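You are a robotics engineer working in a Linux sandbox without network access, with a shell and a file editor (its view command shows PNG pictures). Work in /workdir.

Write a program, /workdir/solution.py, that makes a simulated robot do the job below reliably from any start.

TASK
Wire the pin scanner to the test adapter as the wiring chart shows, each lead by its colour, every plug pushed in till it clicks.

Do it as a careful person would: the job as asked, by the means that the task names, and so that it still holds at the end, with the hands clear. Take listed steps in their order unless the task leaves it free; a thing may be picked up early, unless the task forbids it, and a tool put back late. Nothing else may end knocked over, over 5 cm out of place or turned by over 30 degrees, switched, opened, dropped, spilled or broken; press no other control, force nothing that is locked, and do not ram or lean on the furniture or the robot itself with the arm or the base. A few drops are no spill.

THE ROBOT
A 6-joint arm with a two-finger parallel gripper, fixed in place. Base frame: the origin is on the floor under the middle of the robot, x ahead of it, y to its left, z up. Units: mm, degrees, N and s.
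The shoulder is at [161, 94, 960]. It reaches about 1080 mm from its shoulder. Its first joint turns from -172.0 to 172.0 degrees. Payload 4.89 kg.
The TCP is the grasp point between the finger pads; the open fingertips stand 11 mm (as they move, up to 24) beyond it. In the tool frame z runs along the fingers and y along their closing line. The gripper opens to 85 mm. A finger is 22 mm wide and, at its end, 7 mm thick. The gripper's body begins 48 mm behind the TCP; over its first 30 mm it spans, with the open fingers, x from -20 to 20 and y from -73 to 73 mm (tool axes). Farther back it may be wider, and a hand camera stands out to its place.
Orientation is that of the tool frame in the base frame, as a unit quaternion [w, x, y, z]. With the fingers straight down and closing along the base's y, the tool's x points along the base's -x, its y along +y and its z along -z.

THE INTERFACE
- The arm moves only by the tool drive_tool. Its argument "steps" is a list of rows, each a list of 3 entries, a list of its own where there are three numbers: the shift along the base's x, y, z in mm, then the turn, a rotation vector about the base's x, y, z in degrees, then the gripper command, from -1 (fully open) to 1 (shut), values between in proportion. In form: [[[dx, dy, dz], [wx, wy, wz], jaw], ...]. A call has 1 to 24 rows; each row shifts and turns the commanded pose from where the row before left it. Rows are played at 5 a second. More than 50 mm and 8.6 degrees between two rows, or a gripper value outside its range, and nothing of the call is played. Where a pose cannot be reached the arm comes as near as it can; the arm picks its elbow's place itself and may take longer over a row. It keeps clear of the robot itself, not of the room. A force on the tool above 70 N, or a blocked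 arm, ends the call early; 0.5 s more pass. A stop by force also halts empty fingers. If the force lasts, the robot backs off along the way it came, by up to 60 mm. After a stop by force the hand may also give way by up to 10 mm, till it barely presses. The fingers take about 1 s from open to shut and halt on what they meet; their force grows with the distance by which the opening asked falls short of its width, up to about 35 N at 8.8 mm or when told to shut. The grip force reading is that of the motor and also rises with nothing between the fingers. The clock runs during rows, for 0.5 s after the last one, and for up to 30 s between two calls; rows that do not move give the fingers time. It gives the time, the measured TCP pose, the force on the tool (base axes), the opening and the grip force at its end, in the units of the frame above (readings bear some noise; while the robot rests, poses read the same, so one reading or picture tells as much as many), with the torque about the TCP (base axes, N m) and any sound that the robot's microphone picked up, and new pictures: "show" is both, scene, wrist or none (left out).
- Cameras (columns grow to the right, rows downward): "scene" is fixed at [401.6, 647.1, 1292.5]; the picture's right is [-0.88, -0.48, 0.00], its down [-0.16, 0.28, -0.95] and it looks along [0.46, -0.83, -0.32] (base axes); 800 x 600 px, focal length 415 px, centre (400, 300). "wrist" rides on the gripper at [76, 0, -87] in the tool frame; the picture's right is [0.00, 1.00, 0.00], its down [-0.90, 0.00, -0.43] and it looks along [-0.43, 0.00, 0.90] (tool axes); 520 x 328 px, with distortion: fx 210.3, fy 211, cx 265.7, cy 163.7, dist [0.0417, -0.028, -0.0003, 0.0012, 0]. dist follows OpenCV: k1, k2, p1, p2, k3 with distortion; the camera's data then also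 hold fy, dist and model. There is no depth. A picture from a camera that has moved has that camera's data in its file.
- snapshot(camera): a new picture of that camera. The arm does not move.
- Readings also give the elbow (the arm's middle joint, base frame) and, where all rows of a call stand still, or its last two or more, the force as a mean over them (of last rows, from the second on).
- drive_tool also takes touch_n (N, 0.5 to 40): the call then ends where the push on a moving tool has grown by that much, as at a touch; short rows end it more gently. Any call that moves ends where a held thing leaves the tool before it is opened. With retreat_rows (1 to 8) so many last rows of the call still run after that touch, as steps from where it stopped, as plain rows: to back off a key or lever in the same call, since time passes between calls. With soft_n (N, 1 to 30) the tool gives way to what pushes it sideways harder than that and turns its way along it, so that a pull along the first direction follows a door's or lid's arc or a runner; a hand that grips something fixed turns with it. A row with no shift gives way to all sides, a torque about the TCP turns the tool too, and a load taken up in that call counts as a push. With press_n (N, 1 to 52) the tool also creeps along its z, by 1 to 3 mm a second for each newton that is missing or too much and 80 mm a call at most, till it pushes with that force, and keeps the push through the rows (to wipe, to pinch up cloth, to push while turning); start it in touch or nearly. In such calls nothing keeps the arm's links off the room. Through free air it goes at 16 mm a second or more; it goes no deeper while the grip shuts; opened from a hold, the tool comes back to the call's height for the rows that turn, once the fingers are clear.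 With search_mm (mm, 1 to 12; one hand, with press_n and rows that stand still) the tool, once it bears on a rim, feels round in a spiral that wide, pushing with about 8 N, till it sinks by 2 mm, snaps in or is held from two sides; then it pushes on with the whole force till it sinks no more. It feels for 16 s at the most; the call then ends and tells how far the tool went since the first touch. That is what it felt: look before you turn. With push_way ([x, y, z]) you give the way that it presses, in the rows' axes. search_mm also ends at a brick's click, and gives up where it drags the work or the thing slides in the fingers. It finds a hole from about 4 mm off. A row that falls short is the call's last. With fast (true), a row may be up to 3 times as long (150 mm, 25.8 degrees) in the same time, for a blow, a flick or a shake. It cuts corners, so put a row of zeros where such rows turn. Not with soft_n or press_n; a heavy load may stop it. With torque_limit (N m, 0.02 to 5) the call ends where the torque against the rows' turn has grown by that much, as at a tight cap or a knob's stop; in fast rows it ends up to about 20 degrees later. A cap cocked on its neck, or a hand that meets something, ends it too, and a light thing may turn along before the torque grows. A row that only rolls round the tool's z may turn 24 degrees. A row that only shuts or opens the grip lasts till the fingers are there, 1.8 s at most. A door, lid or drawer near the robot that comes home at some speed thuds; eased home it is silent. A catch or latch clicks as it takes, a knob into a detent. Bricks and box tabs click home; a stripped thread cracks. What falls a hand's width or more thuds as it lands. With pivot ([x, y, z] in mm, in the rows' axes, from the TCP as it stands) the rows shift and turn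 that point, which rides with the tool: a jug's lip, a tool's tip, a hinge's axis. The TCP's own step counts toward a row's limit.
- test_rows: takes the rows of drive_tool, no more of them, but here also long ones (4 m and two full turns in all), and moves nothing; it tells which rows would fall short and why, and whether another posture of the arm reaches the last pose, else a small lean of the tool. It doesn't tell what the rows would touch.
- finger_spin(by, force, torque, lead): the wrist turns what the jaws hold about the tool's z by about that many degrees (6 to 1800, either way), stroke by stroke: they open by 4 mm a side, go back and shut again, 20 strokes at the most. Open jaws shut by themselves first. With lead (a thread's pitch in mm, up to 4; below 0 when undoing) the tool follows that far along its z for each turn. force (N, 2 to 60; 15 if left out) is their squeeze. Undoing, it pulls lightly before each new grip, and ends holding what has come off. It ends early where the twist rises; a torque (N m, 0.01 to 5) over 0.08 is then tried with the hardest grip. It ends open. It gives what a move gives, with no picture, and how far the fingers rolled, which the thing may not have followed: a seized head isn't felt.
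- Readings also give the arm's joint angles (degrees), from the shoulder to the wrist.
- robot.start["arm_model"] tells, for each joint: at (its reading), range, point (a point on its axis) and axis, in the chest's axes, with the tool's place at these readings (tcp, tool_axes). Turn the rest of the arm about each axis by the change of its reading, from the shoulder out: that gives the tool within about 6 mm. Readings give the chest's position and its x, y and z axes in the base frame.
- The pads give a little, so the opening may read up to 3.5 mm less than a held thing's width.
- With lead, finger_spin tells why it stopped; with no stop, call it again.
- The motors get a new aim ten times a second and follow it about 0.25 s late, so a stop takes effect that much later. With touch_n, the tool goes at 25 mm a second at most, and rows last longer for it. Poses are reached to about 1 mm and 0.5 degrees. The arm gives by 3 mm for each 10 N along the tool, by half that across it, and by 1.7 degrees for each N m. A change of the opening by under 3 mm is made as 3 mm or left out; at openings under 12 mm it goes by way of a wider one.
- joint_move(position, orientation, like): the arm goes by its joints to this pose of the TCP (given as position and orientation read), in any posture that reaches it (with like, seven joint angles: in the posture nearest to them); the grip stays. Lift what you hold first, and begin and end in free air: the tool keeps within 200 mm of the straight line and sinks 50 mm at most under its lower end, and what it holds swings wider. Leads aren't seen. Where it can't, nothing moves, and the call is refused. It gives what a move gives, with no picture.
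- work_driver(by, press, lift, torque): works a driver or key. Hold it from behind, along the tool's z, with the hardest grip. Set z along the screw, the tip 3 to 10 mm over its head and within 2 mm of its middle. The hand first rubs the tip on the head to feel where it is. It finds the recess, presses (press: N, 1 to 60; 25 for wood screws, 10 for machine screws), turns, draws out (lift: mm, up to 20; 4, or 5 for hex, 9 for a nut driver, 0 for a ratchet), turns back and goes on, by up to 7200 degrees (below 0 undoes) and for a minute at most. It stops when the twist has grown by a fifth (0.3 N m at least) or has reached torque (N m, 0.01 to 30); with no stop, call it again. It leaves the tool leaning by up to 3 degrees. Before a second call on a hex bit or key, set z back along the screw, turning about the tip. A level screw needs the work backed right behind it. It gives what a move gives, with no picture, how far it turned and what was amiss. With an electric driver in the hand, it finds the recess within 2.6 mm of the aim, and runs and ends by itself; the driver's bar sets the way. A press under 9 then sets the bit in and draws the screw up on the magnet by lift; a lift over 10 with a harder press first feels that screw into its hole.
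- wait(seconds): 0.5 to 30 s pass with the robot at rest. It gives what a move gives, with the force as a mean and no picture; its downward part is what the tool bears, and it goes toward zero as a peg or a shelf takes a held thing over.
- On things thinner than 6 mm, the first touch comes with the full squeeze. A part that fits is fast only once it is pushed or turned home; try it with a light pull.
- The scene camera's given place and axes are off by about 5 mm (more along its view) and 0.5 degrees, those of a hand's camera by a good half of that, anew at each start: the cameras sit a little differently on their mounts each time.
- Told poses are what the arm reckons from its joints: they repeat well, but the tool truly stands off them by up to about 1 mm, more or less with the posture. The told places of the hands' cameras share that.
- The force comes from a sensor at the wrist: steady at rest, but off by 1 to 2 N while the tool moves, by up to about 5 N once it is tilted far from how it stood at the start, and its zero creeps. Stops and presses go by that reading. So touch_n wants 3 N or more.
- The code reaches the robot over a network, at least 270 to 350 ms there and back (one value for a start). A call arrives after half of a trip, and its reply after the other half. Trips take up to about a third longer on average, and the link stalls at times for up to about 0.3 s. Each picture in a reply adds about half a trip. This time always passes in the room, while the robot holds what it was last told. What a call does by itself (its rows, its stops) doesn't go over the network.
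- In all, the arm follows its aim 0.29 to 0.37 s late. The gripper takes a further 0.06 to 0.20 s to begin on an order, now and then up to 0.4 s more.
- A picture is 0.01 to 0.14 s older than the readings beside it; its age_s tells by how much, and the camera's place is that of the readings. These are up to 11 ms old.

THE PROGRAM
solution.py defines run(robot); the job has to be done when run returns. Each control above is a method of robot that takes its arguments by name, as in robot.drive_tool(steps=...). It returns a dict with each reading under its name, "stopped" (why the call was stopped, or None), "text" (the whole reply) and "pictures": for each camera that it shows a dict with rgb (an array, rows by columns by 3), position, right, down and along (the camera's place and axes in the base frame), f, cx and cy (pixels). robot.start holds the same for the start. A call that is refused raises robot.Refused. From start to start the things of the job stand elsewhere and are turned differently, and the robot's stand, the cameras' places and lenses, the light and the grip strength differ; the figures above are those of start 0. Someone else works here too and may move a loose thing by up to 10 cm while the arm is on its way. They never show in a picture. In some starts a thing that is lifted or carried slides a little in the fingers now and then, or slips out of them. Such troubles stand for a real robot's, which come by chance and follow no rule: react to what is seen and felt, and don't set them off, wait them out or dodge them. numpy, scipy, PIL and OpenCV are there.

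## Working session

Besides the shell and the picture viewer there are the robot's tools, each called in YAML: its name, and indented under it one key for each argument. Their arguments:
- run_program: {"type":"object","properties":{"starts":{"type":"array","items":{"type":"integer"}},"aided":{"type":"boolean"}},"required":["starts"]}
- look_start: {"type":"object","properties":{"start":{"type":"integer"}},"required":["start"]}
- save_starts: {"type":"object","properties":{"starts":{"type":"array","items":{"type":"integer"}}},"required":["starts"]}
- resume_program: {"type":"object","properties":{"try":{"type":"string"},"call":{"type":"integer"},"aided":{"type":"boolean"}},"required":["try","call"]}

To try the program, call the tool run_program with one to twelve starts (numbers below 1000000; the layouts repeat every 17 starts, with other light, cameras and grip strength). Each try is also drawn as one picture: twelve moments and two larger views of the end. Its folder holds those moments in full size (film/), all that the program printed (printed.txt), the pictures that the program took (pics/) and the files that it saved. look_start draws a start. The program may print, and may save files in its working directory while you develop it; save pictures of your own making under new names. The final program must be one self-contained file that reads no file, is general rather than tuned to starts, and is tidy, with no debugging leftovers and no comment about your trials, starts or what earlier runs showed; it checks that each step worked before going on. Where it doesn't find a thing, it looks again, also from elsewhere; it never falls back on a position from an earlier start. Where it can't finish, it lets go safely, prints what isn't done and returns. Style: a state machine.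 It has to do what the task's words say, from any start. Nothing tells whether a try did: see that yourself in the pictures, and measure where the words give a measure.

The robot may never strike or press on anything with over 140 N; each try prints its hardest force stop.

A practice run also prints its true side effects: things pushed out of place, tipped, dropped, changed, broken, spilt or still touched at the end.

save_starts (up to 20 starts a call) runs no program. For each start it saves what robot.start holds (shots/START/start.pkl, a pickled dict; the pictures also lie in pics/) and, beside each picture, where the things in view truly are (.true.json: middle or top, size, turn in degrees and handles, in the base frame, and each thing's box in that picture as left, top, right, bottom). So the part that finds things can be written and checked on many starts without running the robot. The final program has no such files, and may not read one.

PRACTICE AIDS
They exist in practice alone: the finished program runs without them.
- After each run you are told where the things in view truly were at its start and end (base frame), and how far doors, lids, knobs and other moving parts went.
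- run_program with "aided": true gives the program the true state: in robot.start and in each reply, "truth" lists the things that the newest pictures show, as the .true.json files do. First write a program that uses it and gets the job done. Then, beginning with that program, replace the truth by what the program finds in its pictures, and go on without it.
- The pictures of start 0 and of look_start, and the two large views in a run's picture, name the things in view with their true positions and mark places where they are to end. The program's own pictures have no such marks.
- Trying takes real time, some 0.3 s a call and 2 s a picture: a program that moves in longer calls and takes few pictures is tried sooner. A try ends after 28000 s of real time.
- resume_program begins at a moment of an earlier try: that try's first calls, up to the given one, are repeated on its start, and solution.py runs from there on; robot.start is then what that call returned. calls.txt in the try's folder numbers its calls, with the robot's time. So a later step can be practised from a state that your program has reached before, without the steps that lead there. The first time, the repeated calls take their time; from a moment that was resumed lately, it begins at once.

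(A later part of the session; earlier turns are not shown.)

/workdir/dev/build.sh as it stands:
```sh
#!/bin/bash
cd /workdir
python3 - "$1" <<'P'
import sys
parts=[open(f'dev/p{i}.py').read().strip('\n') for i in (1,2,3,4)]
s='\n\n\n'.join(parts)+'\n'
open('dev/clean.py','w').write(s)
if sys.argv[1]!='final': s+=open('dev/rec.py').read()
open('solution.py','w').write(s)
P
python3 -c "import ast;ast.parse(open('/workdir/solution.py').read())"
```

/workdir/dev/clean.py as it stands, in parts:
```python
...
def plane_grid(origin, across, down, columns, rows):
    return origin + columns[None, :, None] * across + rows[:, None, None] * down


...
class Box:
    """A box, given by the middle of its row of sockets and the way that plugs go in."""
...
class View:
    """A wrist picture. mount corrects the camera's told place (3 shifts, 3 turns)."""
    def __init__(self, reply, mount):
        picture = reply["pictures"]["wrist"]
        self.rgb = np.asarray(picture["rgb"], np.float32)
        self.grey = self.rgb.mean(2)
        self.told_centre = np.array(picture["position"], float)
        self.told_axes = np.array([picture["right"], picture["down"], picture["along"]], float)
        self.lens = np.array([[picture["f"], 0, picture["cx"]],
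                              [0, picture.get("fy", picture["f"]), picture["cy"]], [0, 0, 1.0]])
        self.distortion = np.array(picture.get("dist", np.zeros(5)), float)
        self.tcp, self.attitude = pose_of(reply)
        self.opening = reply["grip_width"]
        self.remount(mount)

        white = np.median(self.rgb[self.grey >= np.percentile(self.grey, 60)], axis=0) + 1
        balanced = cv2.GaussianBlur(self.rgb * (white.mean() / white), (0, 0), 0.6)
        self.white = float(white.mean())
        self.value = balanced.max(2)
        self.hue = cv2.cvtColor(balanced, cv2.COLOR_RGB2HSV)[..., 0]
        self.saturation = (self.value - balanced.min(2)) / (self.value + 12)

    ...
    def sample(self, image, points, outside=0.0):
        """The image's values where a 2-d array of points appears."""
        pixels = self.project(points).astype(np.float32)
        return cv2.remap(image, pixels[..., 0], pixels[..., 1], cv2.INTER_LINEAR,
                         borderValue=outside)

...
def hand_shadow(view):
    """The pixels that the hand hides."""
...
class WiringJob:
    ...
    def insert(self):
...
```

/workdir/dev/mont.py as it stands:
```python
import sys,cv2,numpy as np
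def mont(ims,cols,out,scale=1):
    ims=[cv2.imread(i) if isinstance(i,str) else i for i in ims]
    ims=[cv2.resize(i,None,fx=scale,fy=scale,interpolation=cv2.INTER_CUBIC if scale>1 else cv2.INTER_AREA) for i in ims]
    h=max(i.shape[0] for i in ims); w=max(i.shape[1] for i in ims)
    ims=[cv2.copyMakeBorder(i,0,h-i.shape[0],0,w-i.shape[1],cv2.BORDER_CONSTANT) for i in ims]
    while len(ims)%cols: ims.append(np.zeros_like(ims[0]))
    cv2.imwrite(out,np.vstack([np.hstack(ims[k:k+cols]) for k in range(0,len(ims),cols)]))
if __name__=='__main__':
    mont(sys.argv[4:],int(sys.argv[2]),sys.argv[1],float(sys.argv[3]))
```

run_program:
  starts: [0,8,12,3]
  aided: true

```text
start 0: the program ran to its end; ended at 655 s after 227 calls; force stops 0; side effects: none; picture: runs/008_start0/film.png
truly, at the start (base frame, mm): red lead middle [723.0, -420.0, 743.0]; red plug middle [680.0, -280.0, 747.0], turned 162.0 degrees; red plug middle [752.0, -276.0, 747.0], turned 42.0 degrees; blue lead middle [839.0, 87.0, 743.0]; blue plug middle [777.0, -45.0, 747.0], turned -5.0 degrees; blue plug middle [848.0, -59.0, 747.0], turned 157.0 degrees; yellow lead middle [813.0, -384.0, 743.0]; yellow plug middle [788.0, -239.0, 747.0], turned 10.0 degrees; yellow plug middle [860.0, -245.0, 747.0], turned 8.0 degrees; green lead middle [668.0, -20.0, 743.0]; green plug middle [665.0, -167.0, 747.0], turned 29.0 degrees; green plug middle [734.0, -151.0, 747.0], turned -172.0 degrees
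truly, at the end (base frame, mm): red lead middle [777.0, -204.0, 769.0]; red plug middle [883.0, -22.0, 786.0], turned -103.0 degrees; red plug middle [883.0, -373.0, 786.0], turned -170.0 degrees; blue lead middle [774.0, -175.0, 765.0]; blue plug middle [883.0, -283.0, 785.0], turned -89.0 degrees; blue plug middle [883.0, -67.0, 784.0], turned -20.0 degrees; yellow lead middle [771.0, -259.0, 761.0]; yellow plug middle [883.0, -113.0, 785.0], turned 167.0 degrees; yellow plug middle [883.0, -417.0, 785.0], turned -104.0 degrees; green lead middle [750.0, -224.0, 759.0]; green plug middle [883.0, -327.0, 786.0], turned -68.0 degrees; green plug middle [883.0, -157.0, 786.0], turned -32.0 degrees
All plugs have clicked home.
yL y bL b y r bL g bC b g rL r check8 t=654

start 8: the program ran to its end; ended at 994 s after 328 calls; force stops 0; side effects: none; picture: runs/008_start8/film.png
truly, at the start (base frame, mm): red lead middle [766.0, -371.0, 743.0]; red plug middle [749.0, -226.0, 747.0], turned 125.0 degrees; red plug middle [820.0, -235.0, 747.0], turned 7.0 degrees; blue lead middle [813.0, 106.0, 743.0]; blue plug middle [794.0, -46.0, 747.0], turned 26.0 degrees; blue plug middle [860.0, -19.0, 747.0], turned -163.0 degrees; yellow lead middle [814.0, -256.0, 743.0]; yellow plug middle [703.0, -159.0, 747.0], turned 37.0 degrees; yellow plug middle [767.0, -126.0, 747.0], turned 31.0 degrees; green lead middle [750.0, 206.0, 743.0]; green plug middle [688.0, 73.0, 747.0], turned 13.0 degrees; green plug middle [759.0, 60.0, 747.0], turned 163.0 degrees
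truly, at the end (base frame, mm): red lead middle [779.0, -107.0, 765.0]; red plug middle [883.0, 77.0, 785.0], turned -84.0 degrees; red plug middle [883.0, -272.0, 785.0], turned -69.0 degrees; blue lead middle [756.0, -77.0, 758.0]; blue plug middle [883.0, -183.0, 785.0], turned 100.0 degrees; blue plug middle [883.0, 32.0, 785.0], turned -99.0 degrees; yellow lead middle [789.0, -159.0, 771.0]; yellow plug middle [883.0, -13.0, 785.0], turned 87.0 degrees; yellow plug middle [883.0, -316.0, 785.0], turned 86.0 degrees; green lead middle [682.0, -106.0, 708.0]; green plug middle [603.0, -108.0, 510.0], turned -107.0 degrees; green plug middle [883.0, -59.0, 784.0], turned -111.0 degrees
Not plugged in: the green lead at the adapter.
bL b b r g y rL r yL y-SET_DOWN y-SET_DOWN yL yL y-SET_DOWN yL y t=994

start 12: the program ran to its end; ended at 685 s after 238 calls; force stops 0; side effects: none; picture: runs/008_start12/film.png
truly, at the start (base frame, mm): red lead middle [718.0, -218.0, 743.0]; red plug middle [681.0, -76.0, 747.0], turned 159.0 degrees; red plug middle [753.0, -76.0, 747.0], turned 41.0 degrees; blue lead middle [792.0, 203.0, 743.0]; blue plug middle [778.0, 56.0, 747.0], turned 14.0 degrees; blue plug middle [849.0, 68.0, 747.0], turned 176.0 degrees; yellow lead middle [867.0, -269.0, 743.0]; yellow plug middle [792.0, -152.0, 747.0], turned 34.0 degrees; yellow plug middle [856.0, -119.0, 747.0], turned 33.0 degrees; green lead middle [732.0, 288.0, 744.0]; green plug middle [753.0, 140.0, 747.0], turned -166.0 degrees; green plug middle [820.0, 173.0, 747.0], turned -161.0 degrees
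truly, at the end (base frame, mm): red lead middle [775.0, -6.0, 782.0]; red plug middle [883.0, 177.0, 786.0], turned -102.0 degrees; red plug middle [883.0, -173.0, 786.0], turned -159.0 degrees; blue lead middle [750.0, 23.0, 775.0]; blue plug middle [883.0, -83.0, 786.0], turned -82.0 degrees; blue plug middle [883.0, 131.0, 785.0], turned -90.0 degrees; yellow lead middle [782.0, -61.0, 777.0]; yellow plug middle [883.0, 87.0, 786.0], turned -75.0 degrees; yellow plug middle [883.0, -218.0, 786.0], turned -118.0 degrees; green lead middle [757.0, -1.0, 764.0]; green plug middle [882.0, -126.0, 785.0], turned -92.0 degrees; green plug middle [883.0, 43.0, 785.0], turned -68.0 degrees
All plugs have clicked home.
yL y bL b g r y g bC rL r bC bL b check8 t=685

start 3: the program ran to its end; ended at 808 s after 285 calls; force stops 0; side effects: none; picture: runs/008_start3/film.png
truly, at the start (base frame, mm): red lead middle [628.0, -386.0, 743.0]; red plug middle [592.0, -244.0, 747.0], turned 159.0 degrees; red plug middle [664.0, -244.0, 747.0], turned 41.0 degrees; blue lead middle [806.0, -16.0, 743.0]; blue plug middle [743.0, -134.0, 747.0], turned -25.0 degrees; blue plug middle [806.0, -168.0, 747.0], turned 147.0 degrees; yellow lead middle [744.0, -382.0, 743.0]; yellow plug middle [719.0, -238.0, 747.0], turned 9.0 degrees; yellow plug middle [791.0, -244.0, 747.0], turned 8.0 degrees; green lead middle [761.0, 83.0, 743.0]; green plug middle [710.0, -55.0, 747.0], turned 18.0 degrees; green plug middle [782.0, -62.0, 747.0], turned 167.0 degrees
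truly, at the end (base frame, mm): red lead middle [725.0, -147.0, 770.0]; red plug middle [833.0, 27.0, 785.0], turned 73.0 degrees; red plug middle [833.0, -322.0, 786.0], turned 95.0 degrees; blue lead middle [703.0, -135.0, 761.0]; blue plug middle [833.0, -232.0, 785.0], turned 36.0 degrees; blue plug middle [833.0, -18.0, 785.0], turned -76.0 degrees; yellow lead middle [715.0, -215.0, 761.0]; yellow plug middle [833.0, -63.0, 785.0], turned -69.0 degrees; yellow plug middle [833.0, -367.0, 785.0], turned 92.0 degrees; green lead middle [700.0, -183.0, 757.0]; green plug middle [833.0, -277.0, 785.0], turned -81.0 degrees; green plug middle [833.0, -108.0, 785.0], turned -21.0 degrees
All plugs have clicked home.
b y g y gL g b r rC rL r-SET_DOWN rL r-SET_DOWN rC r check8 t=808
```

```bash
cd /workdir
cut -c1-210 runs/008_start8/trace.txt
```

```text
25s [1-7] cpu 5.7 find_boxes->READ_CHART [([899.8, 10.4, 784.2], np.float64(0.0)), ([900.0, -249.8, 784.2], np.float64(0.0))] mount [-0.91, 1.09, -2.51, 0.36, 0.08, -0.05]
28s [8-8] cpu 0.0 read_chart->SURVEY 
38s [9-12] cpu 5.0 survey->GRASP n=8 ('blue', 'scanner') at [860. -17. 747.] yaw -66 pitch 0 m 0.02 LIGHT d=0 roll 18 op 20.0
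     # 16 heard None | stopped in row 6: the force on the tool changed by as much as was aske | None [854.1, -20.3, 767.5] [0.4, -0.4, 0.6] 18.9
54s [13-17] cpu 0.1 grasp->SET_DOWN w 14.0 z 0.4 inhand [ 0.4 -0.2 22.3]
67s [18-23] cpu 0.3 set_down->SURVEY 
76s [24-27] cpu 5.6 survey->GRASP n=8 ('blue', 'scanner') at [843. -28. 747.] yaw -60 pitch 1 m 0.02 FIRM d=0 roll 0 op 22.0
     # 31 heard None | stopped in row 6: the force on the tool changed by as much as was aske | None [841.5, -25.0, 765.6] [0.8, -0.3, 0.2] 22.8
93s [28-32] cpu 0.1 grasp->CARRY w 14.0 z 1.4 inhand [ 0.2 -0.  19.9]
101s [33-36] cpu 0.1 carry->INSERT slid 1.9 m 0.02
     # 38 heard snap | stopped in row 10: it sank and bears again, or is held from two sides; | [8.6, 0.2, 1.6] [879.9, 32.6, 805.6] [-1.4, -1.0, -0.3] 14.0
112s [37-40] cpu 0.0 insert->SURVEY 
120s [41-44] cpu 6.5 survey->GRASP n=7 ('blue', 'adapter') at [794. -45. 746.] yaw -63 pitch 1 m 0.02 FIRM d=0 roll 0 op 22.0
     # 48 heard None | stopped in row 6: the force on the tool changed by as much as was aske | None [792.3, -42.0, 765.5] [1.0, -0.7, -0.1] 22.8
138s [45-49] cpu 0.1 grasp->CARRY w 14.0 z 1.3 inhand [ 0.  -0.3 19.9]
147s [50-53] cpu 0.1 carry->INSERT slid 2.0 m 0.03
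     # 55 heard snap | stopped in row 10: it sank and bears again, or is held from two sides; | [8.8, -0.1, 1.5] [879.7, -182.8, 805.8] [-1.0, 0.1, -2.4] 14.0
157s [54-57] cpu 0.0 insert->SURVEY 
166s [58-61] cpu 5.6 survey->GRASP n=6 ('red', 'adapter') at [ 820. -236.  746.] yaw 82 pitch 1 m 0.04 FIRM d=6 roll 0 op 19.0
     # 65 heard None | stopped in row 6: the force on the tool changed by as much as was aske | None [818.9, -244.4, 765.8] [1.5, 0.3, -0.1] 18.9
183s [62-66] cpu 0.2 grasp->CARRY w 14.0 z 1.3 inhand [-6.   0.1 21. ]
192s [67-70] cpu 0.1 carry->INSERT slid -0.2 m 0.03
     # 72 heard snap | stopped in row 10: it sank and bears again, or is held from two sides; | [8.6, 0.3, 1.3] [875.6, -272.7, 805.4] [-1.1, -0.8, -1.2] 14.0
202s [71-74] cpu 0.0 insert->SURVEY 
211s [75-78] cpu 6.9 survey->GRASP n=5 ('green', 'scanner') at [760.  62. 747.] yaw -100 pitch 1 m 0.02 FIRM d=0 roll 0 op 22.0
     # 82 heard None | stopped in row 6: the force on the tool changed by as much as was aske | None [760.1, 65.0, 765.6] [0.9, 0.0, -0.2] 22.3
230s [79-83] cpu 0.1 grasp->CARRY w 14.0 z 1.3 inhand [-0.3 -0.1 19.9]
239s [84-87] cpu 0.1 carry->INSERT slid 1.5 m 0.02
     # 89 heard snap | stopped in row 10: it sank and bears again, or is held from two sides; | [8.7, -0.2, 1.4] [879.6, -57.7, 805.6] [-0.2, 0.4, -1.7] 14.0
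249s [88-91] cpu 0.0 insert->SURVEY 
258s [92-95] cpu 6.8 survey->GRASP n=3 ('yellow', 'scanner') at [ 705. -157.  747.] yaw 119 pitch -0 m 0.01 FIRM d=0 roll 0 op 22.0
     # 99 heard None | stopped in row 6: the force on the tool changed by as much as was aske | None [705.8, -160.4, 765.7] [1.9, 0.7, -0.4] 22.8
278s [96-100] cpu 0.1 grasp->CARRY w 14.0 z 1.5 inhand [ 0.1  0.3 20.1]
287s [101-104] cpu 0.1 carry->INSERT slid 1.7 m 0.02
     # 106 heard snap | stopped in row 10: it sank and bears again, or is held from two sides; | [8.6, 0.2, 1.6] [879.9, -12.4, 805.7] [-1.2, -0.5, -2.2] 14.0
298s [105-108] cpu 0.0 insert->SURVEY 
306s [109-112] cpu 11.2 survey->GRASP n=2 ('red', 'scanner') at [ 739. -223.  746.] yaw 82 pitch -0 m 0.02 LIGHT d=0 roll -18 op 20.0
     # 116 heard None | stopped in row 6: the force on the tool changed by as much as was aske | None [731.7, -221.4, 767.7] [1.1, 0.4, -0.2] 19.6
330s [113-117] cpu 0.1 grasp->SET_DOWN w 14.0 z 0.6 inhand [-0.1 -0.4 22.7]
341s [118-123] cpu 0.2 set_down->SURVEY 
351s [124-127] cpu 11.2 survey->GRASP n=2 ('red', 'scanner') at [ 696. -198.  745.] yaw 78 pitch 1 m 0.01 FIRM d=0 roll 0 op 22.0
     # 131 heard None | stopped in row 6: the force on the tool changed by as much as was aske | None [695.7, -199.8, 765.7] [1.0, 0.5, -1.0] 22.8
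374s [128-132] cpu 0.1 grasp->CARRY w 14.0 z 1.5 inhand [ 0.5  0.9 20. ]
384s [133-136] cpu 0.1 carry->INSERT slid -0.1 m 0.02
     # 138 heard None | stopped in row 10: it sank and bears again, or is held from two sides; | [7.6, -0.4, 2.3] [881.1, 77.4, 806.6] [-1.0, 0.7, -1.6] 14.0
     # 141 heard None | stopped in row 10: it sank and bears again, or is held from two sides; | [6.7, 0.7, -2.0] [877.7, 77.2, 806.5] [-1.6, 0.7, -0.3] 14.0
     # 144 heard snap | stopped in row 10: it sank and bears again, or is held from two sides; | [10.7, 0.2, 3.8] [881.6, 77.2, 805.7] [-1.8, 0.3, 0.8] 14.0
419s [137-146] cpu 0.0 insert->SURVEY 
427s [147-150] cpu 8.8 survey->GRASP n=1 ('yellow', 'adapter') at [797. -26. 746.] yaw 103 pitch 3 m 0.14 LIGHT d=15 roll 0 op 20.0
448s [151-155] cpu 0.1 grasp->SET_DOWN w 14.0 z 0.6 inhand [15.5 -0.2 21.4]
461s [156-161] cpu 0.5 set_down->SURVEY 
471s [162-165] cpu 13.3 survey->GRASP n=1 ('yellow', 'adapter') at [733.  81. 748.] yaw 85 pitch -6 m 0.01 FIRM d=0 roll 0 op 22.0
     # 169 heard None | stopped in row 6: the force on the tool changed by as much as was aske | None [733.8, 77.6, 765.6] [0.8, 0.4, -0.2] 22.8
496s [166-170] cpu 0.1 grasp->CARRY w 13.6 z 1.4 inhand [ 0.6  0.8 19.9]
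506s [171-174] cpu 0.1 carry->INSERT slid 3.6 m 0.04
     # 176 heard None | stopped in row 10: it sank and bears again, or is held from two sides; | [2.7, 0.1, 2.6] [874.9, -317.7, 808.0] [-2.0, 0.8, 0.6] 13.6
     # 179 heard None | stopped in row 10: it sank and bears again, or is held from two sides; | [2.4, -0.7, 1.6] [875.3, -318.3, 808.5] [-1.6, 0.6, -0.4] 13.6
     # 182 heard None | stopped in row 10: it sank and bears again, or is held from two sides; | [3.8, -0.1, 5.6] [874.9, -318.4, 807.6] [-1.8, 1.3, 0.5] 13.6
558s [175-184] cpu 0.1 insert->SET_DOWN 
     # 188 heard None | stopped in row 8: the force on the tool changed by as much as was aske | None [733.3, 77.8, 766.0] [0.9, 0.8, -1.0] 13.6
573s [185-190] cpu 0.4 set_down->SURVEY 
583s [191-194] cpu 12.9 survey->GRASP n=1 ('yellow', 'adapter') at [697.  72. 748.] yaw 66 pitch -4 m 0.03 FIRM d=0 roll 0 op 22.0
     # 198 heard None | stopped in row 6: the force on the tool changed by as much as was aske | None [696.5, 69.2, 765.6] [0.9, 0.6, -1.3] 21.6
608s [195-199] cpu 0.2 grasp->CARRY w 14.0 z 1.3 inhand [ 0.3  0.1 19.8]
618s [200-203] cpu 0.2 carry->INSERT slid 5.4 m 0.04
     # 205 heard None | stopped in row 10: it sank and bears again, or is held from two sides; | [3.2, 0.2, 3.0] [876.1, -317.3, 808.7] [-3.0, 0.0, -0.5] 14.0
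     # 208 heard None | stopped in row 10: it sank and bears again, or is held from two sides; | [2.6, 1.2, 2.3] [876.3, -316.4, 809.3] [-3.0, 0.7, -0.5] 14.0
     # 211 heard None | stopped in row 10: it sank and bears again, or is held from two sides; | [3.8, 0.8, 5.6] [875.6, -316.5, 807.4] [-2.2, 0.3, -1.2] 13.6
673s [204-213] cpu 0.1 insert->SET_DOWN 
687s [214-219] cpu 0.2 set_down->SURVEY 
697s [220-223] cpu 6.5 survey->GRASP n=1 ('yellow', 'adapter') at [696.  83. 749.] yaw 47 pitch -14 m 0.02 LIGHT d=0 roll 0 op 20.0
715s [224-228] cpu 0.1 grasp->SET_DOWN w 14.0 z -0.0 inhand [-0.1 -0.6 20.8]
726s [229-234] cpu 0.2 set_down->SURVEY 
736s [235-238] cpu 8.1 survey->GRASP n=1 ('yellow', 'adapter') at [692.  84. 748.] yaw 41 pitch -8 m 0.02 LIGHT d=15 roll 0 op 20.0
755s [239-243] cpu 0.1 grasp->SET_DOWN w 13.6 z 0.7 inhand [-14.5   0.3  21.4]
766s [244-249] cpu 0.2 set_down->SURVEY 
776s [250-253] cpu 8.3 survey->GRASP n=1 ('yellow', 'adapter') at [716.  84. 748.] yaw 35 pitch -6 m 0.02 FIRM d=0 roll 0 op 22.0
     # 257 heard None | stopped in row 6: the force on the tool changed by as much as was aske | None [712.8, 81.8, 765.9] [0.5, 0.2, -1.9] 20.5
796s [254-258] cpu 0.1 grasp->CARRY w 14.0 z 1.6 inhand [ 0.7  0.4 20.1]
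806s [259-262] cpu 0.2 carry->INSERT slid 3.5 m 0.04
     # 264 heard None | stopped in row 10: it sank and bears again, or is held from two sides; | [3.7, 1.3, 2.0] [875.1, -316.6, 807.3] [-1.6, 1.2, 0.4] 14.0
     # 267 heard None | stopped in row 10: it sank and bears again, or is held from two sides; | [5.1, 1.1, 3.2] [876.0, -316.4, 808.9] [0.1, 0.9, -2.3] 14.0
     # 270 heard None | stopped in row 10: it sank and bears again, or is held from two sides; | [5.0, -0.6, 4.6] [874.9, -317.9, 805.5] [0.3, 1.1, -2.6] 14.0
846s [263-272] cpu 0.1 insert->SET_DOWN 
860s [273-278] cpu 0.2 set_down->SURVEY 
870s [279-282] cpu 7.3 survey->GRASP n=1 ('yellow', 'adapter') at [712.  89. 747.] yaw 30 pitch -3 m 0.02 LIGHT d=0 roll 0 op 20.0
888s [283-287] cpu 0.1 grasp->SET_DOWN w 14.0 z -0.6 inhand [-0.4 -1.  20.2]
900s [288-293] cpu 0.2 set_down->SURVEY 
909s [294-297] cpu 9.2 survey->GRASP n=1 ('yellow', 'adapter') at [711.  89. 746.] yaw 30 pitch -1 m 0.02 FIRM d=0 roll 0 op 22.0
     # 301 heard None | stopped in row 6: the force on the tool changed by as much as was aske | None [707.4, 87.7, 765.6] [0.5, 0.5, -1.6] 22.3
930s [298-302] cpu 0.1 grasp->CARRY w 14.0 z 1.4 inhand [ 0.   0.3 20. ]
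940s [303-306] cpu 0.1 carry->INSERT slid 1.8 m 0.03
     # 308 heard snap | stopped in row 10: it sank and bears again, or is held from two sides; | [8.8, 0.1, 1.3] [879.8, -317.8, 805.6] [-1.3, 0.8, -2.7] 14.0
950s [307-310] cpu 0.0 insert->SURVEY 
958s [311-314] cpu 0.9 survey->SURVEY 
968s [315-318] cpu 0.8 survey->SURVEY 
     # 319 heard None | stopped in row 2: the arm was blocked; the commanded pose is now the m | None [845.2, -328.1, 893.7] [1.0, 0.3, -1.9] 22.8
979s [319-322] cpu 0.8 survey->SURVEY 
989s [323-326] cpu 0.8 survey->SURVEY 
989s [327-326] cpu 0.0 survey->FINISH 
994s [327-328] cpu 0.0 finish->None 
```

View /workdir/runs/008_start8/film.png

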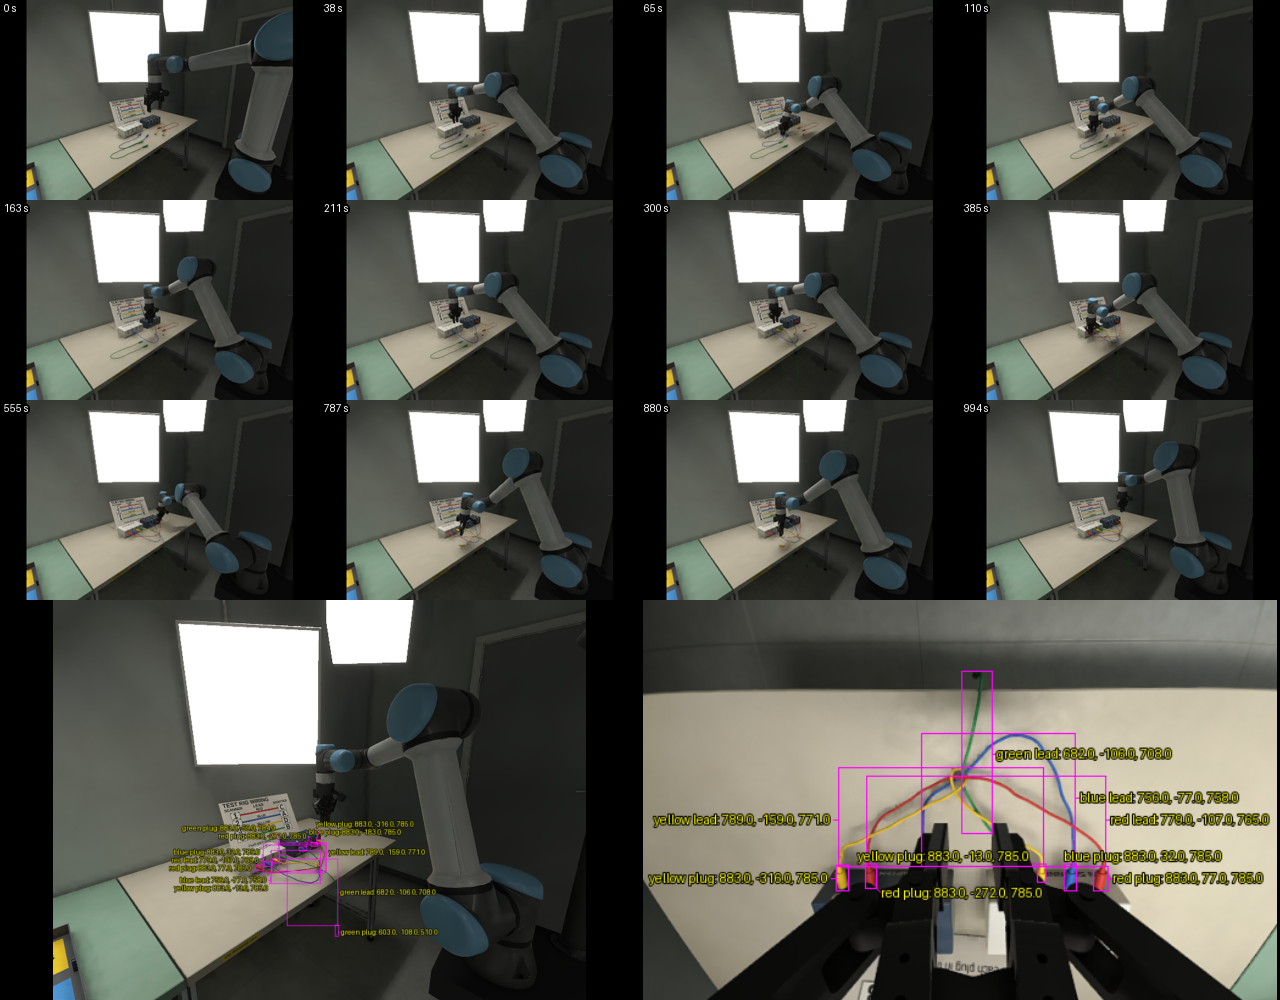

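```bash
cd /workdir; cat > dev/dbg.py <<'E'
import pickle,sys,time; sys.path.insert(0,'/workdir/dev')
from clean import *
from mont import mont
def load(run): return pickle.load(open(f'/workdir/runs/{run}/log.pkl','rb'))
def boxes_of(st): return {n:Box(n,m,y) for n,(m,y) in st['boxes'].items()}
def views_of(L,i0,i1,st): return [View(L[i][2],st['mount']) for i in range(i0,i1+1) if L[i][2].get('pictures',{}).get('wrist')]
def bgr(v): return np.clip(v.rgb[:,:,::-1]*190/v.white,0,255).astype(np.uint8)
def mosaic(V,st,scale=0.6):
    B=boxes_of(st); M=np.mean([b.middle for b in B.values()],0); M[2]=st['table']+5
    G=plane_grid(M,np.eye(3)[1],np.eye(3)[0],np.arange(-390,390,1/scale),np.arange(-330,30,1/scale))
    best=np.full(G.shape[:2],1e9); out=np.zeros(G.shape,np.uint8)
    for v in V:
        vis=v.sample((1-cv2.dilate(hand_shadow(v),np.ones((9,9),np.uint8))).astype(np.float32),G)>0.99
        d=np.where(vis,np.linalg.norm(G-v.centre,axis=2),1e9); m=d<best; out[m]=v.sample(bgr(v),G)[m]; best=np.minimum(best,d)
    return out
def rounds(run,lo=0,hi=99,scale=0.5,cols=4):
    L,S=load(run); ims=[]
    for name,i0,i1,st in S:
        if name=='survey' and i1>=i0:
            im=mosaic(views_of(L,i0,i1,st),st,scale); cv2.putText(im,f"{len(ims)}:{i0} {st['end'] and st['end'][0][0]+st['end'][1][0]}",(3,16),0,0.55,(255,0,255),2); ims.append(im)
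    mont(ims[lo:hi],cols,'/workdir/v/a.png')
def truth(r,c): return [(t['centre'],t.get('tilt')) for t in r.get('truth',[]) if t['name']==c+' plug']
def pics(run,idx,cols=3,scale=1,crop=None,out='/workdir/v/b.png'):
    L,S=load(run); ims=[]
    for i in idx:
        im=bgr(View(L[i][2],np.zeros(6)))
        if crop: im=im[crop[0]:crop[1],crop[2]:crop[3]].copy()
        im=cv2.resize(im,None,fx=scale,fy=scale,interpolation=cv2.INTER_CUBIC); cv2.putText(im,str(i),(3,16),0,0.55,(255,0,255),2); ims.append(im)
    mont(ims,cols,out)
if __name__=='__main__':
    rounds(sys.argv[1],*[eval(a) for a in sys.argv[2:]])
E
python3 dev/dbg.py 008_start8 0 16; python3 - <<'E'
import sys; sys.path.insert(0,'/workdir/dev')
from dbg import *
L,S=load('008_start8')
print(L[319][1]); print(L[319][2]['text'][:900]); print(L[318][2]['position'],L[318][2]['joint angles'])
for i in (32,36,38): print(i,L[i][2]['position'],truth(L[i][2],'blue'))
for i in (132,136,138,141,144): print(i,L[i][2]['position'],L[i][2]['ft_force'],truth(L[i][2],'red'))
for i in (170,174,176,179,182,199,203,205,258,262,302,306): print(i,L[i][2]['position'],L[i][2]['ft_force'],truth(L[i][2],'yellow'))
pics('008_start8',[100,104,170,174,199,203,258,262],4,2,(90,250,170,360))
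E
```

```text
{'steps': [[[0.1417600301780908, -30.244645145189963, 0.36887501375264264], [0.057221752254934574, -0.007705134861936887, 1.2942074895782727e-05], 0.48235294117647054], [[0.1417600301780908, -30.244645145189963, 0.36887501375264264], [0.057221752254934574, -0.007705134861936887, 1.2942074895782727e-05], 0.48235294117647054], [[0.0, 0.0, 0.0], [0.0, 0.0, 0.0], 0.48235294117647054], [[0.0, 0.0, 0.0], [0.0, 0.0, 0.0], 0.48235294117647054]], 'show': 'wrist'}
t: 971.3
position: [845.2, -328.1, 893.7]
orientation: [-0.047, 0.0, 0.999, -0.001]
ft_force: [1.0, 0.3, -1.9]
ft_torque: [-0.04, 0.17, 0.02]
grip_width: 22.8
finger_force: 0.0
joint angles: [-30.9, 60.7, 0.0, 32.9, 89.0, 92.9, -30.8]
elbow: [381.9, -183.9, 1168.0]
joints allow a turn about the tool's z of: [200.0, -140.0]
the wrist leant on something, up to 41 N
chest position: [-0.2, 0.2, 960.0]
chest axes: [[1.0, 0.0, 0.0001], [0.0, 1.0, 0.0], [-0.0001, 0.0, 1.0]]
hardest press of base, trunk or arm so far: 31 N
stops so far: 1
stopped in row 2: the arm was blocked; the commanded pose is now the measured one
[852.2, -329.4, 901.1] [-30.8, 62.6, 0.0, 28.2, 86.1, 92.9, -30.7]
32 [841.7, -25.1, 765.9] [([794.0, -46.0, 747.0], 90), ([844.0, -29.0, 747.0], 90)]
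36 [856.2, 32.7, 804.2] [([794.0, -46.0, 747.0], 90), ([861.0, 33.0, 785.0], 90)]
38 [879.9, 32.6, 805.6] [([794.0, -46.0, 747.0], 90), ([883.0, 33.0, 786.0], 86)]
132 [695.7, -199.8, 766.0] [1.2, 0.5, -0.4] [([696.0, -197.0, 747.0], 90), ([883.0, -272.0, 786.0], 88)]
136 [857.2, 76.4, 804.6] [0.7, 0.5, -0.3] [([860.0, 77.0, 786.0], 89), ([883.0, -272.0, 786.0], 89)]
138 [881.1, 77.4, 806.6] [-1.0, 0.7, -1.6] [([882.0, 77.0, 787.0], 84), ([883.0, -272.0, 785.0], 89)]
141 [877.7, 77.2, 806.5] [-1.6, 0.7, -0.3] [([879.0, 77.0, 787.0], 85), ([883.0, -272.0, 785.0], 89)]
144 [881.6, 77.2, 805.7] [-1.8, 0.3, 0.8] [([883.0, 77.0, 786.0], 87), ([883.0, -272.0, 785.0], 89)]
170 [733.7, 77.6, 765.9] [0.5, 0.7, -0.3] [([883.0, -13.0, 786.0], 88), ([734.0, 81.0, 749.0], 78)]
174 [856.9, -318.1, 805.5] [0.7, 1.0, -1.0] [([883.0, -13.0, 786.0], 88), ([861.0, -318.0, 789.0], 78)]
176 [874.9, -317.7, 808.0] [-2.0, 0.8, 0.6] [([883.0, -13.0, 786.0], 88), ([877.0, -318.0, 791.0], 75)]
179 [875.3, -318.3, 808.5] [-1.6, 0.6, -0.4] [([883.0, -13.0, 786.0], 88), ([877.0, -318.0, 792.0], 74)]
182 [874.9, -318.4, 807.6] [-1.8, 1.3, 0.5] [([883.0, -13.0, 786.0], 88), ([877.0, -318.0, 791.0], 76)]
199 [696.5, 69.2, 765.8] [0.6, 0.9, -1.8] [([883.0, -13.0, 785.0], 89), ([698.0, 72.0, 750.0], 76)]
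203 [855.9, -317.7, 804.5] [1.1, 1.2, -1.2] [([883.0, -13.0, 785.0], 89), ([859.0, -317.0, 789.0], 76)]
205 [876.1, -317.3, 808.7] [-3.0, 0.0, -0.5] [([883.0, -13.0, 785.0], 89), ([877.0, -318.0, 792.0], 73)]
258 [712.8, 81.8, 766.1] [0.6, -0.2, -1.4] [([883.0, -13.0, 785.0], 90), ([716.0, 85.0, 748.0], 84)]
262 [857.3, -317.2, 805.0] [0.4, 0.9, -1.8] [([883.0, -13.0, 785.0], 90), ([862.0, -317.0, 787.0], 84)]
302 [707.3, 87.7, 765.9] [0.5, 0.4, -1.3] [([883.0, -13.0, 785.0], 90), ([712.0, 90.0, 747.0], 89)]
306 [856.5, -316.9, 804.5] [0.0, 0.7, -1.7] [([883.0, -13.0, 785.0], 90), ([861.0, -317.0, 786.0], 89)]
```

View /workdir/v/a.png

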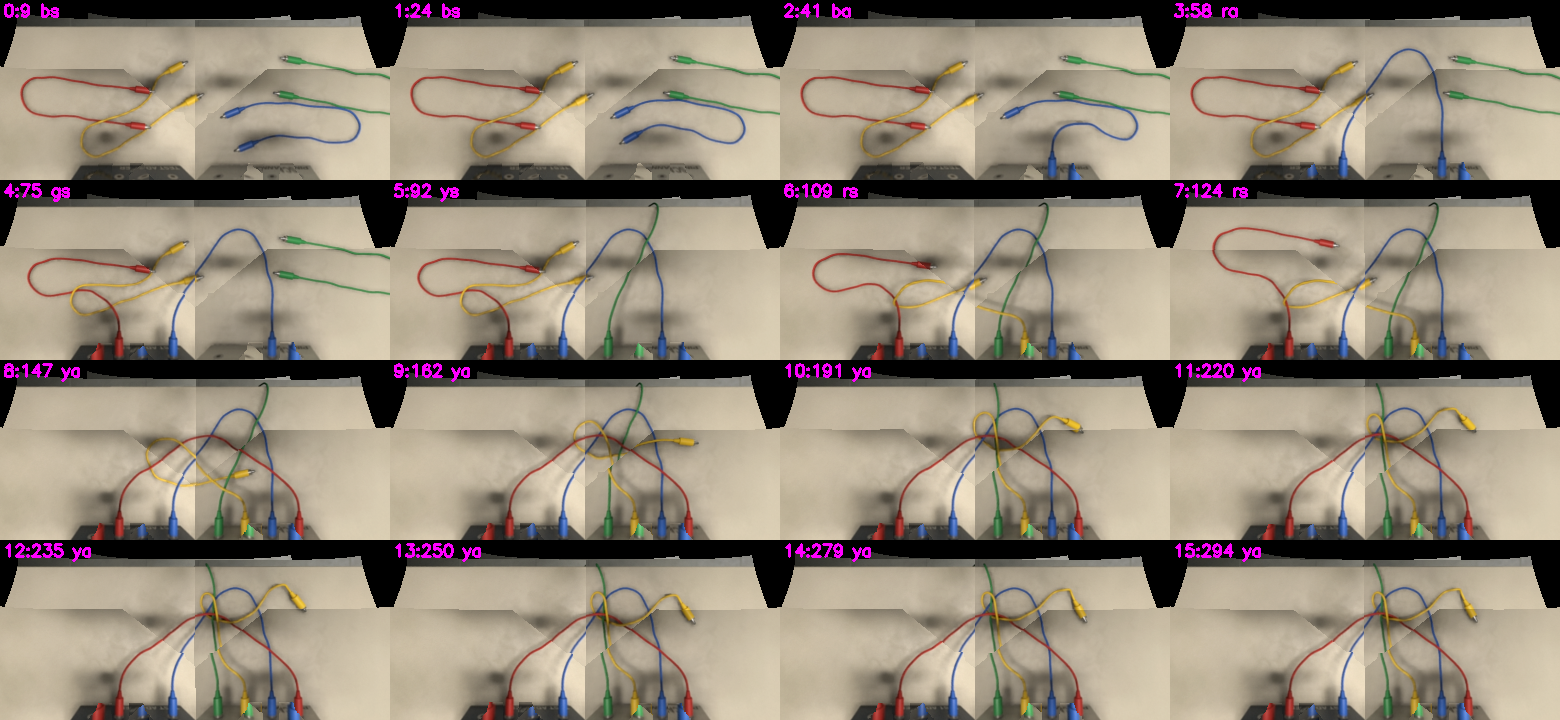

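View /workdir/v/b.png

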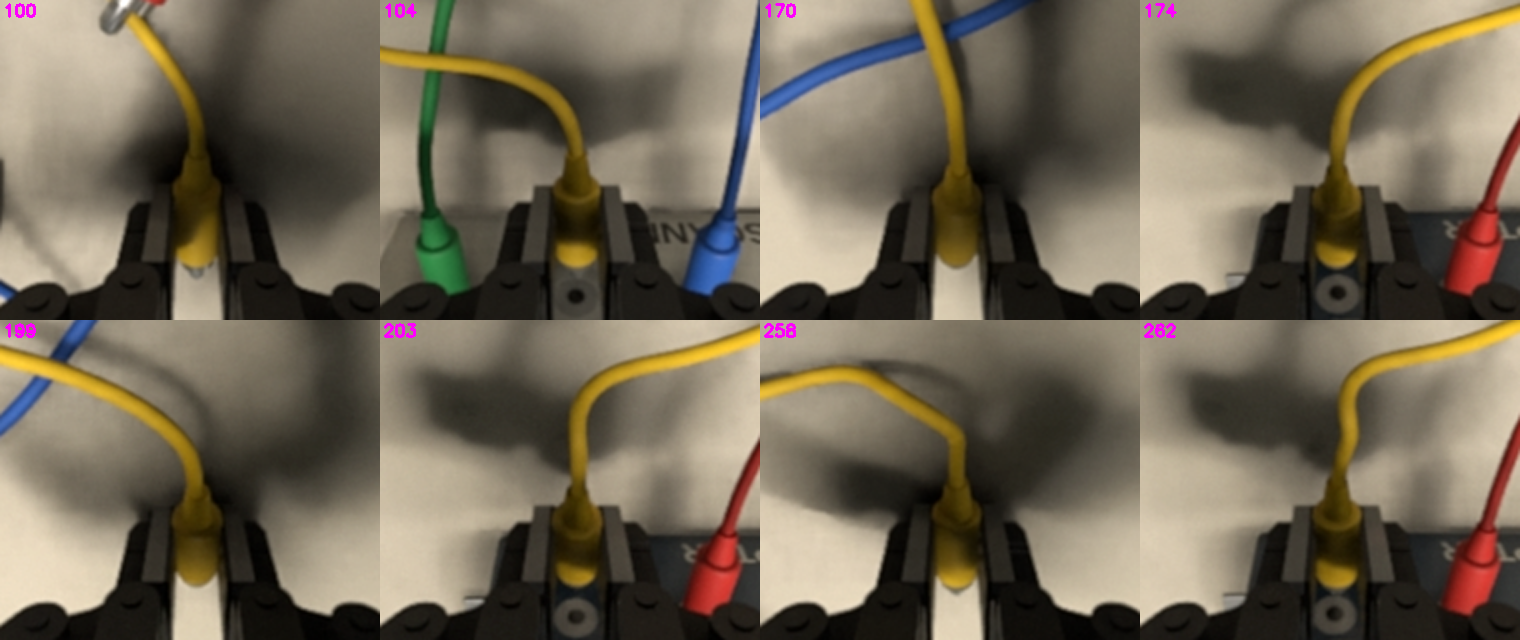

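```bash
cd /workdir; ls runs/008_start8/film; python3 - <<'E'
import sys; sys.path.insert(0,'/workdir/dev')
from dbg import *
import glob
L,S=load('008_start8')
for i in range(311,329): print(i,L[i][2]['position'],L[i][2]['joint angles'],L[i][2]['stopped'],[l for l in L[i][2]['text'].split('\n') if 'leant' in l or 'short' in l])
for r in ('008_start0','008_start3','008_start12'):
    L2,_=load(r); print(r,[(i,l) for i,x in enumerate(L2) for l in x[2]['text'].split('\n') if 'leant' in l or 'short' in l or 'touched' in l][:5])
ims=[]
for s in (8,3,12,1):
    im=cv2.imread(glob.glob(f'shots/{s}/pics/*scene.png')[0]); ims.append((255*(im/255.)**0.55).astype(np.uint8))
mont(ims,2,'v/a.png')
E
```

```text
00_0s.png
01_38s.png
02_65s.png
03_110s.png
04_163s.png
05_211s.png
06_300s.png
07_385s.png
08_555s.png
09_787s.png
10_880s.png
11_994s.png
311 [852.8, -270.2, 901.8] [-27.3, 57.6, 0.0, 37.7, 90.5, 92.6, -27.2] None []
312 [752.6, -189.7, 902.0] [-25.3, 38.3, 0.0, 73.0, 106.3, 92.2, -25.2] None []
313 [752.5, -49.7, 902.2] [-14.8, 35.2, 0.0, 78.1, 108.0, 91.3, -14.8] None []
314 [852.4, 30.5, 901.5] [-7.3, 49.5, 0.0, 52.9, 96.8, 90.7, -7.3] None []
315 [852.3, 89.9, 901.9] [-3.1, 50.2, 0.0, 51.5, 96.1, 90.3, -3.1] None []
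316 [752.7, -21.9, 902.1] [-12.5, 35.1, 0.0, 78.2, 107.9, 91.2, -12.5] None []
317 [752.8, -218.0, 901.9] [-27.2, 39.2, 0.0, 71.5, 106.1, 92.6, -27.1] None []
318 [852.2, -329.4, 901.1] [-30.8, 62.6, 0.0, 28.2, 86.1, 92.9, -30.7] None []
319 [845.2, -328.1, 893.7] [-30.9, 60.7, 0.0, 32.9, 89.0, 92.9, -30.8] stopped in row 2: the arm was blocked; the commanded pose is now the measured one ['the wrist leant on something, up to 41 N']
320 [752.0, -245.6, 901.3] [-29.1, 40.4, 0.0, 69.4, 105.1, 92.7, -29.0] None []
321 [753.5, 6.1, 902.5] [-10.2, 35.1, 0.0, 78.2, 107.9, 91.1, -10.2] None []
322 [851.8, 150.6, 901.9] [1.0, 51.6, 0.0, 49.0, 95.0, 89.5, 1.0] None []
323 [852.2, 210.8, 901.0] [5.4, 54.0, 0.0, 44.6, 93.3, 89.6, 5.4] None []
324 [752.6, 33.3, 902.4] [-8.1, 35.1, 0.0, 78.2, 107.8, 90.9, -7.9] None []
325 [752.5, -274.2, 901.9] [-31.1, 41.9, 0.0, 66.7, 103.7, 92.6, -31.0] None []
326 [836.3, -422.5, 901.8] [-36.4, 76.0, 0.0, 1.1, 72.7, 93.1, -36.3] None ['out of reach, approached as far as the arm can: row 5 (row 5: joint 3 at its end (1 is at the shoulder); short by 31.0 mm and 0.0 degrees)']
327 [836.2, -422.4, 901.8] [-36.4, 75.9, 0.0, 1.2, 72.7, 93.1, -36.3] None []
328 [680.2, -120.2, 999.2] [-23.1, 19.8, 0.0, 87.8, 107.7, 90.4, -23.0] None []
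008_start0 []
008_start3 []
008_start12 []
```

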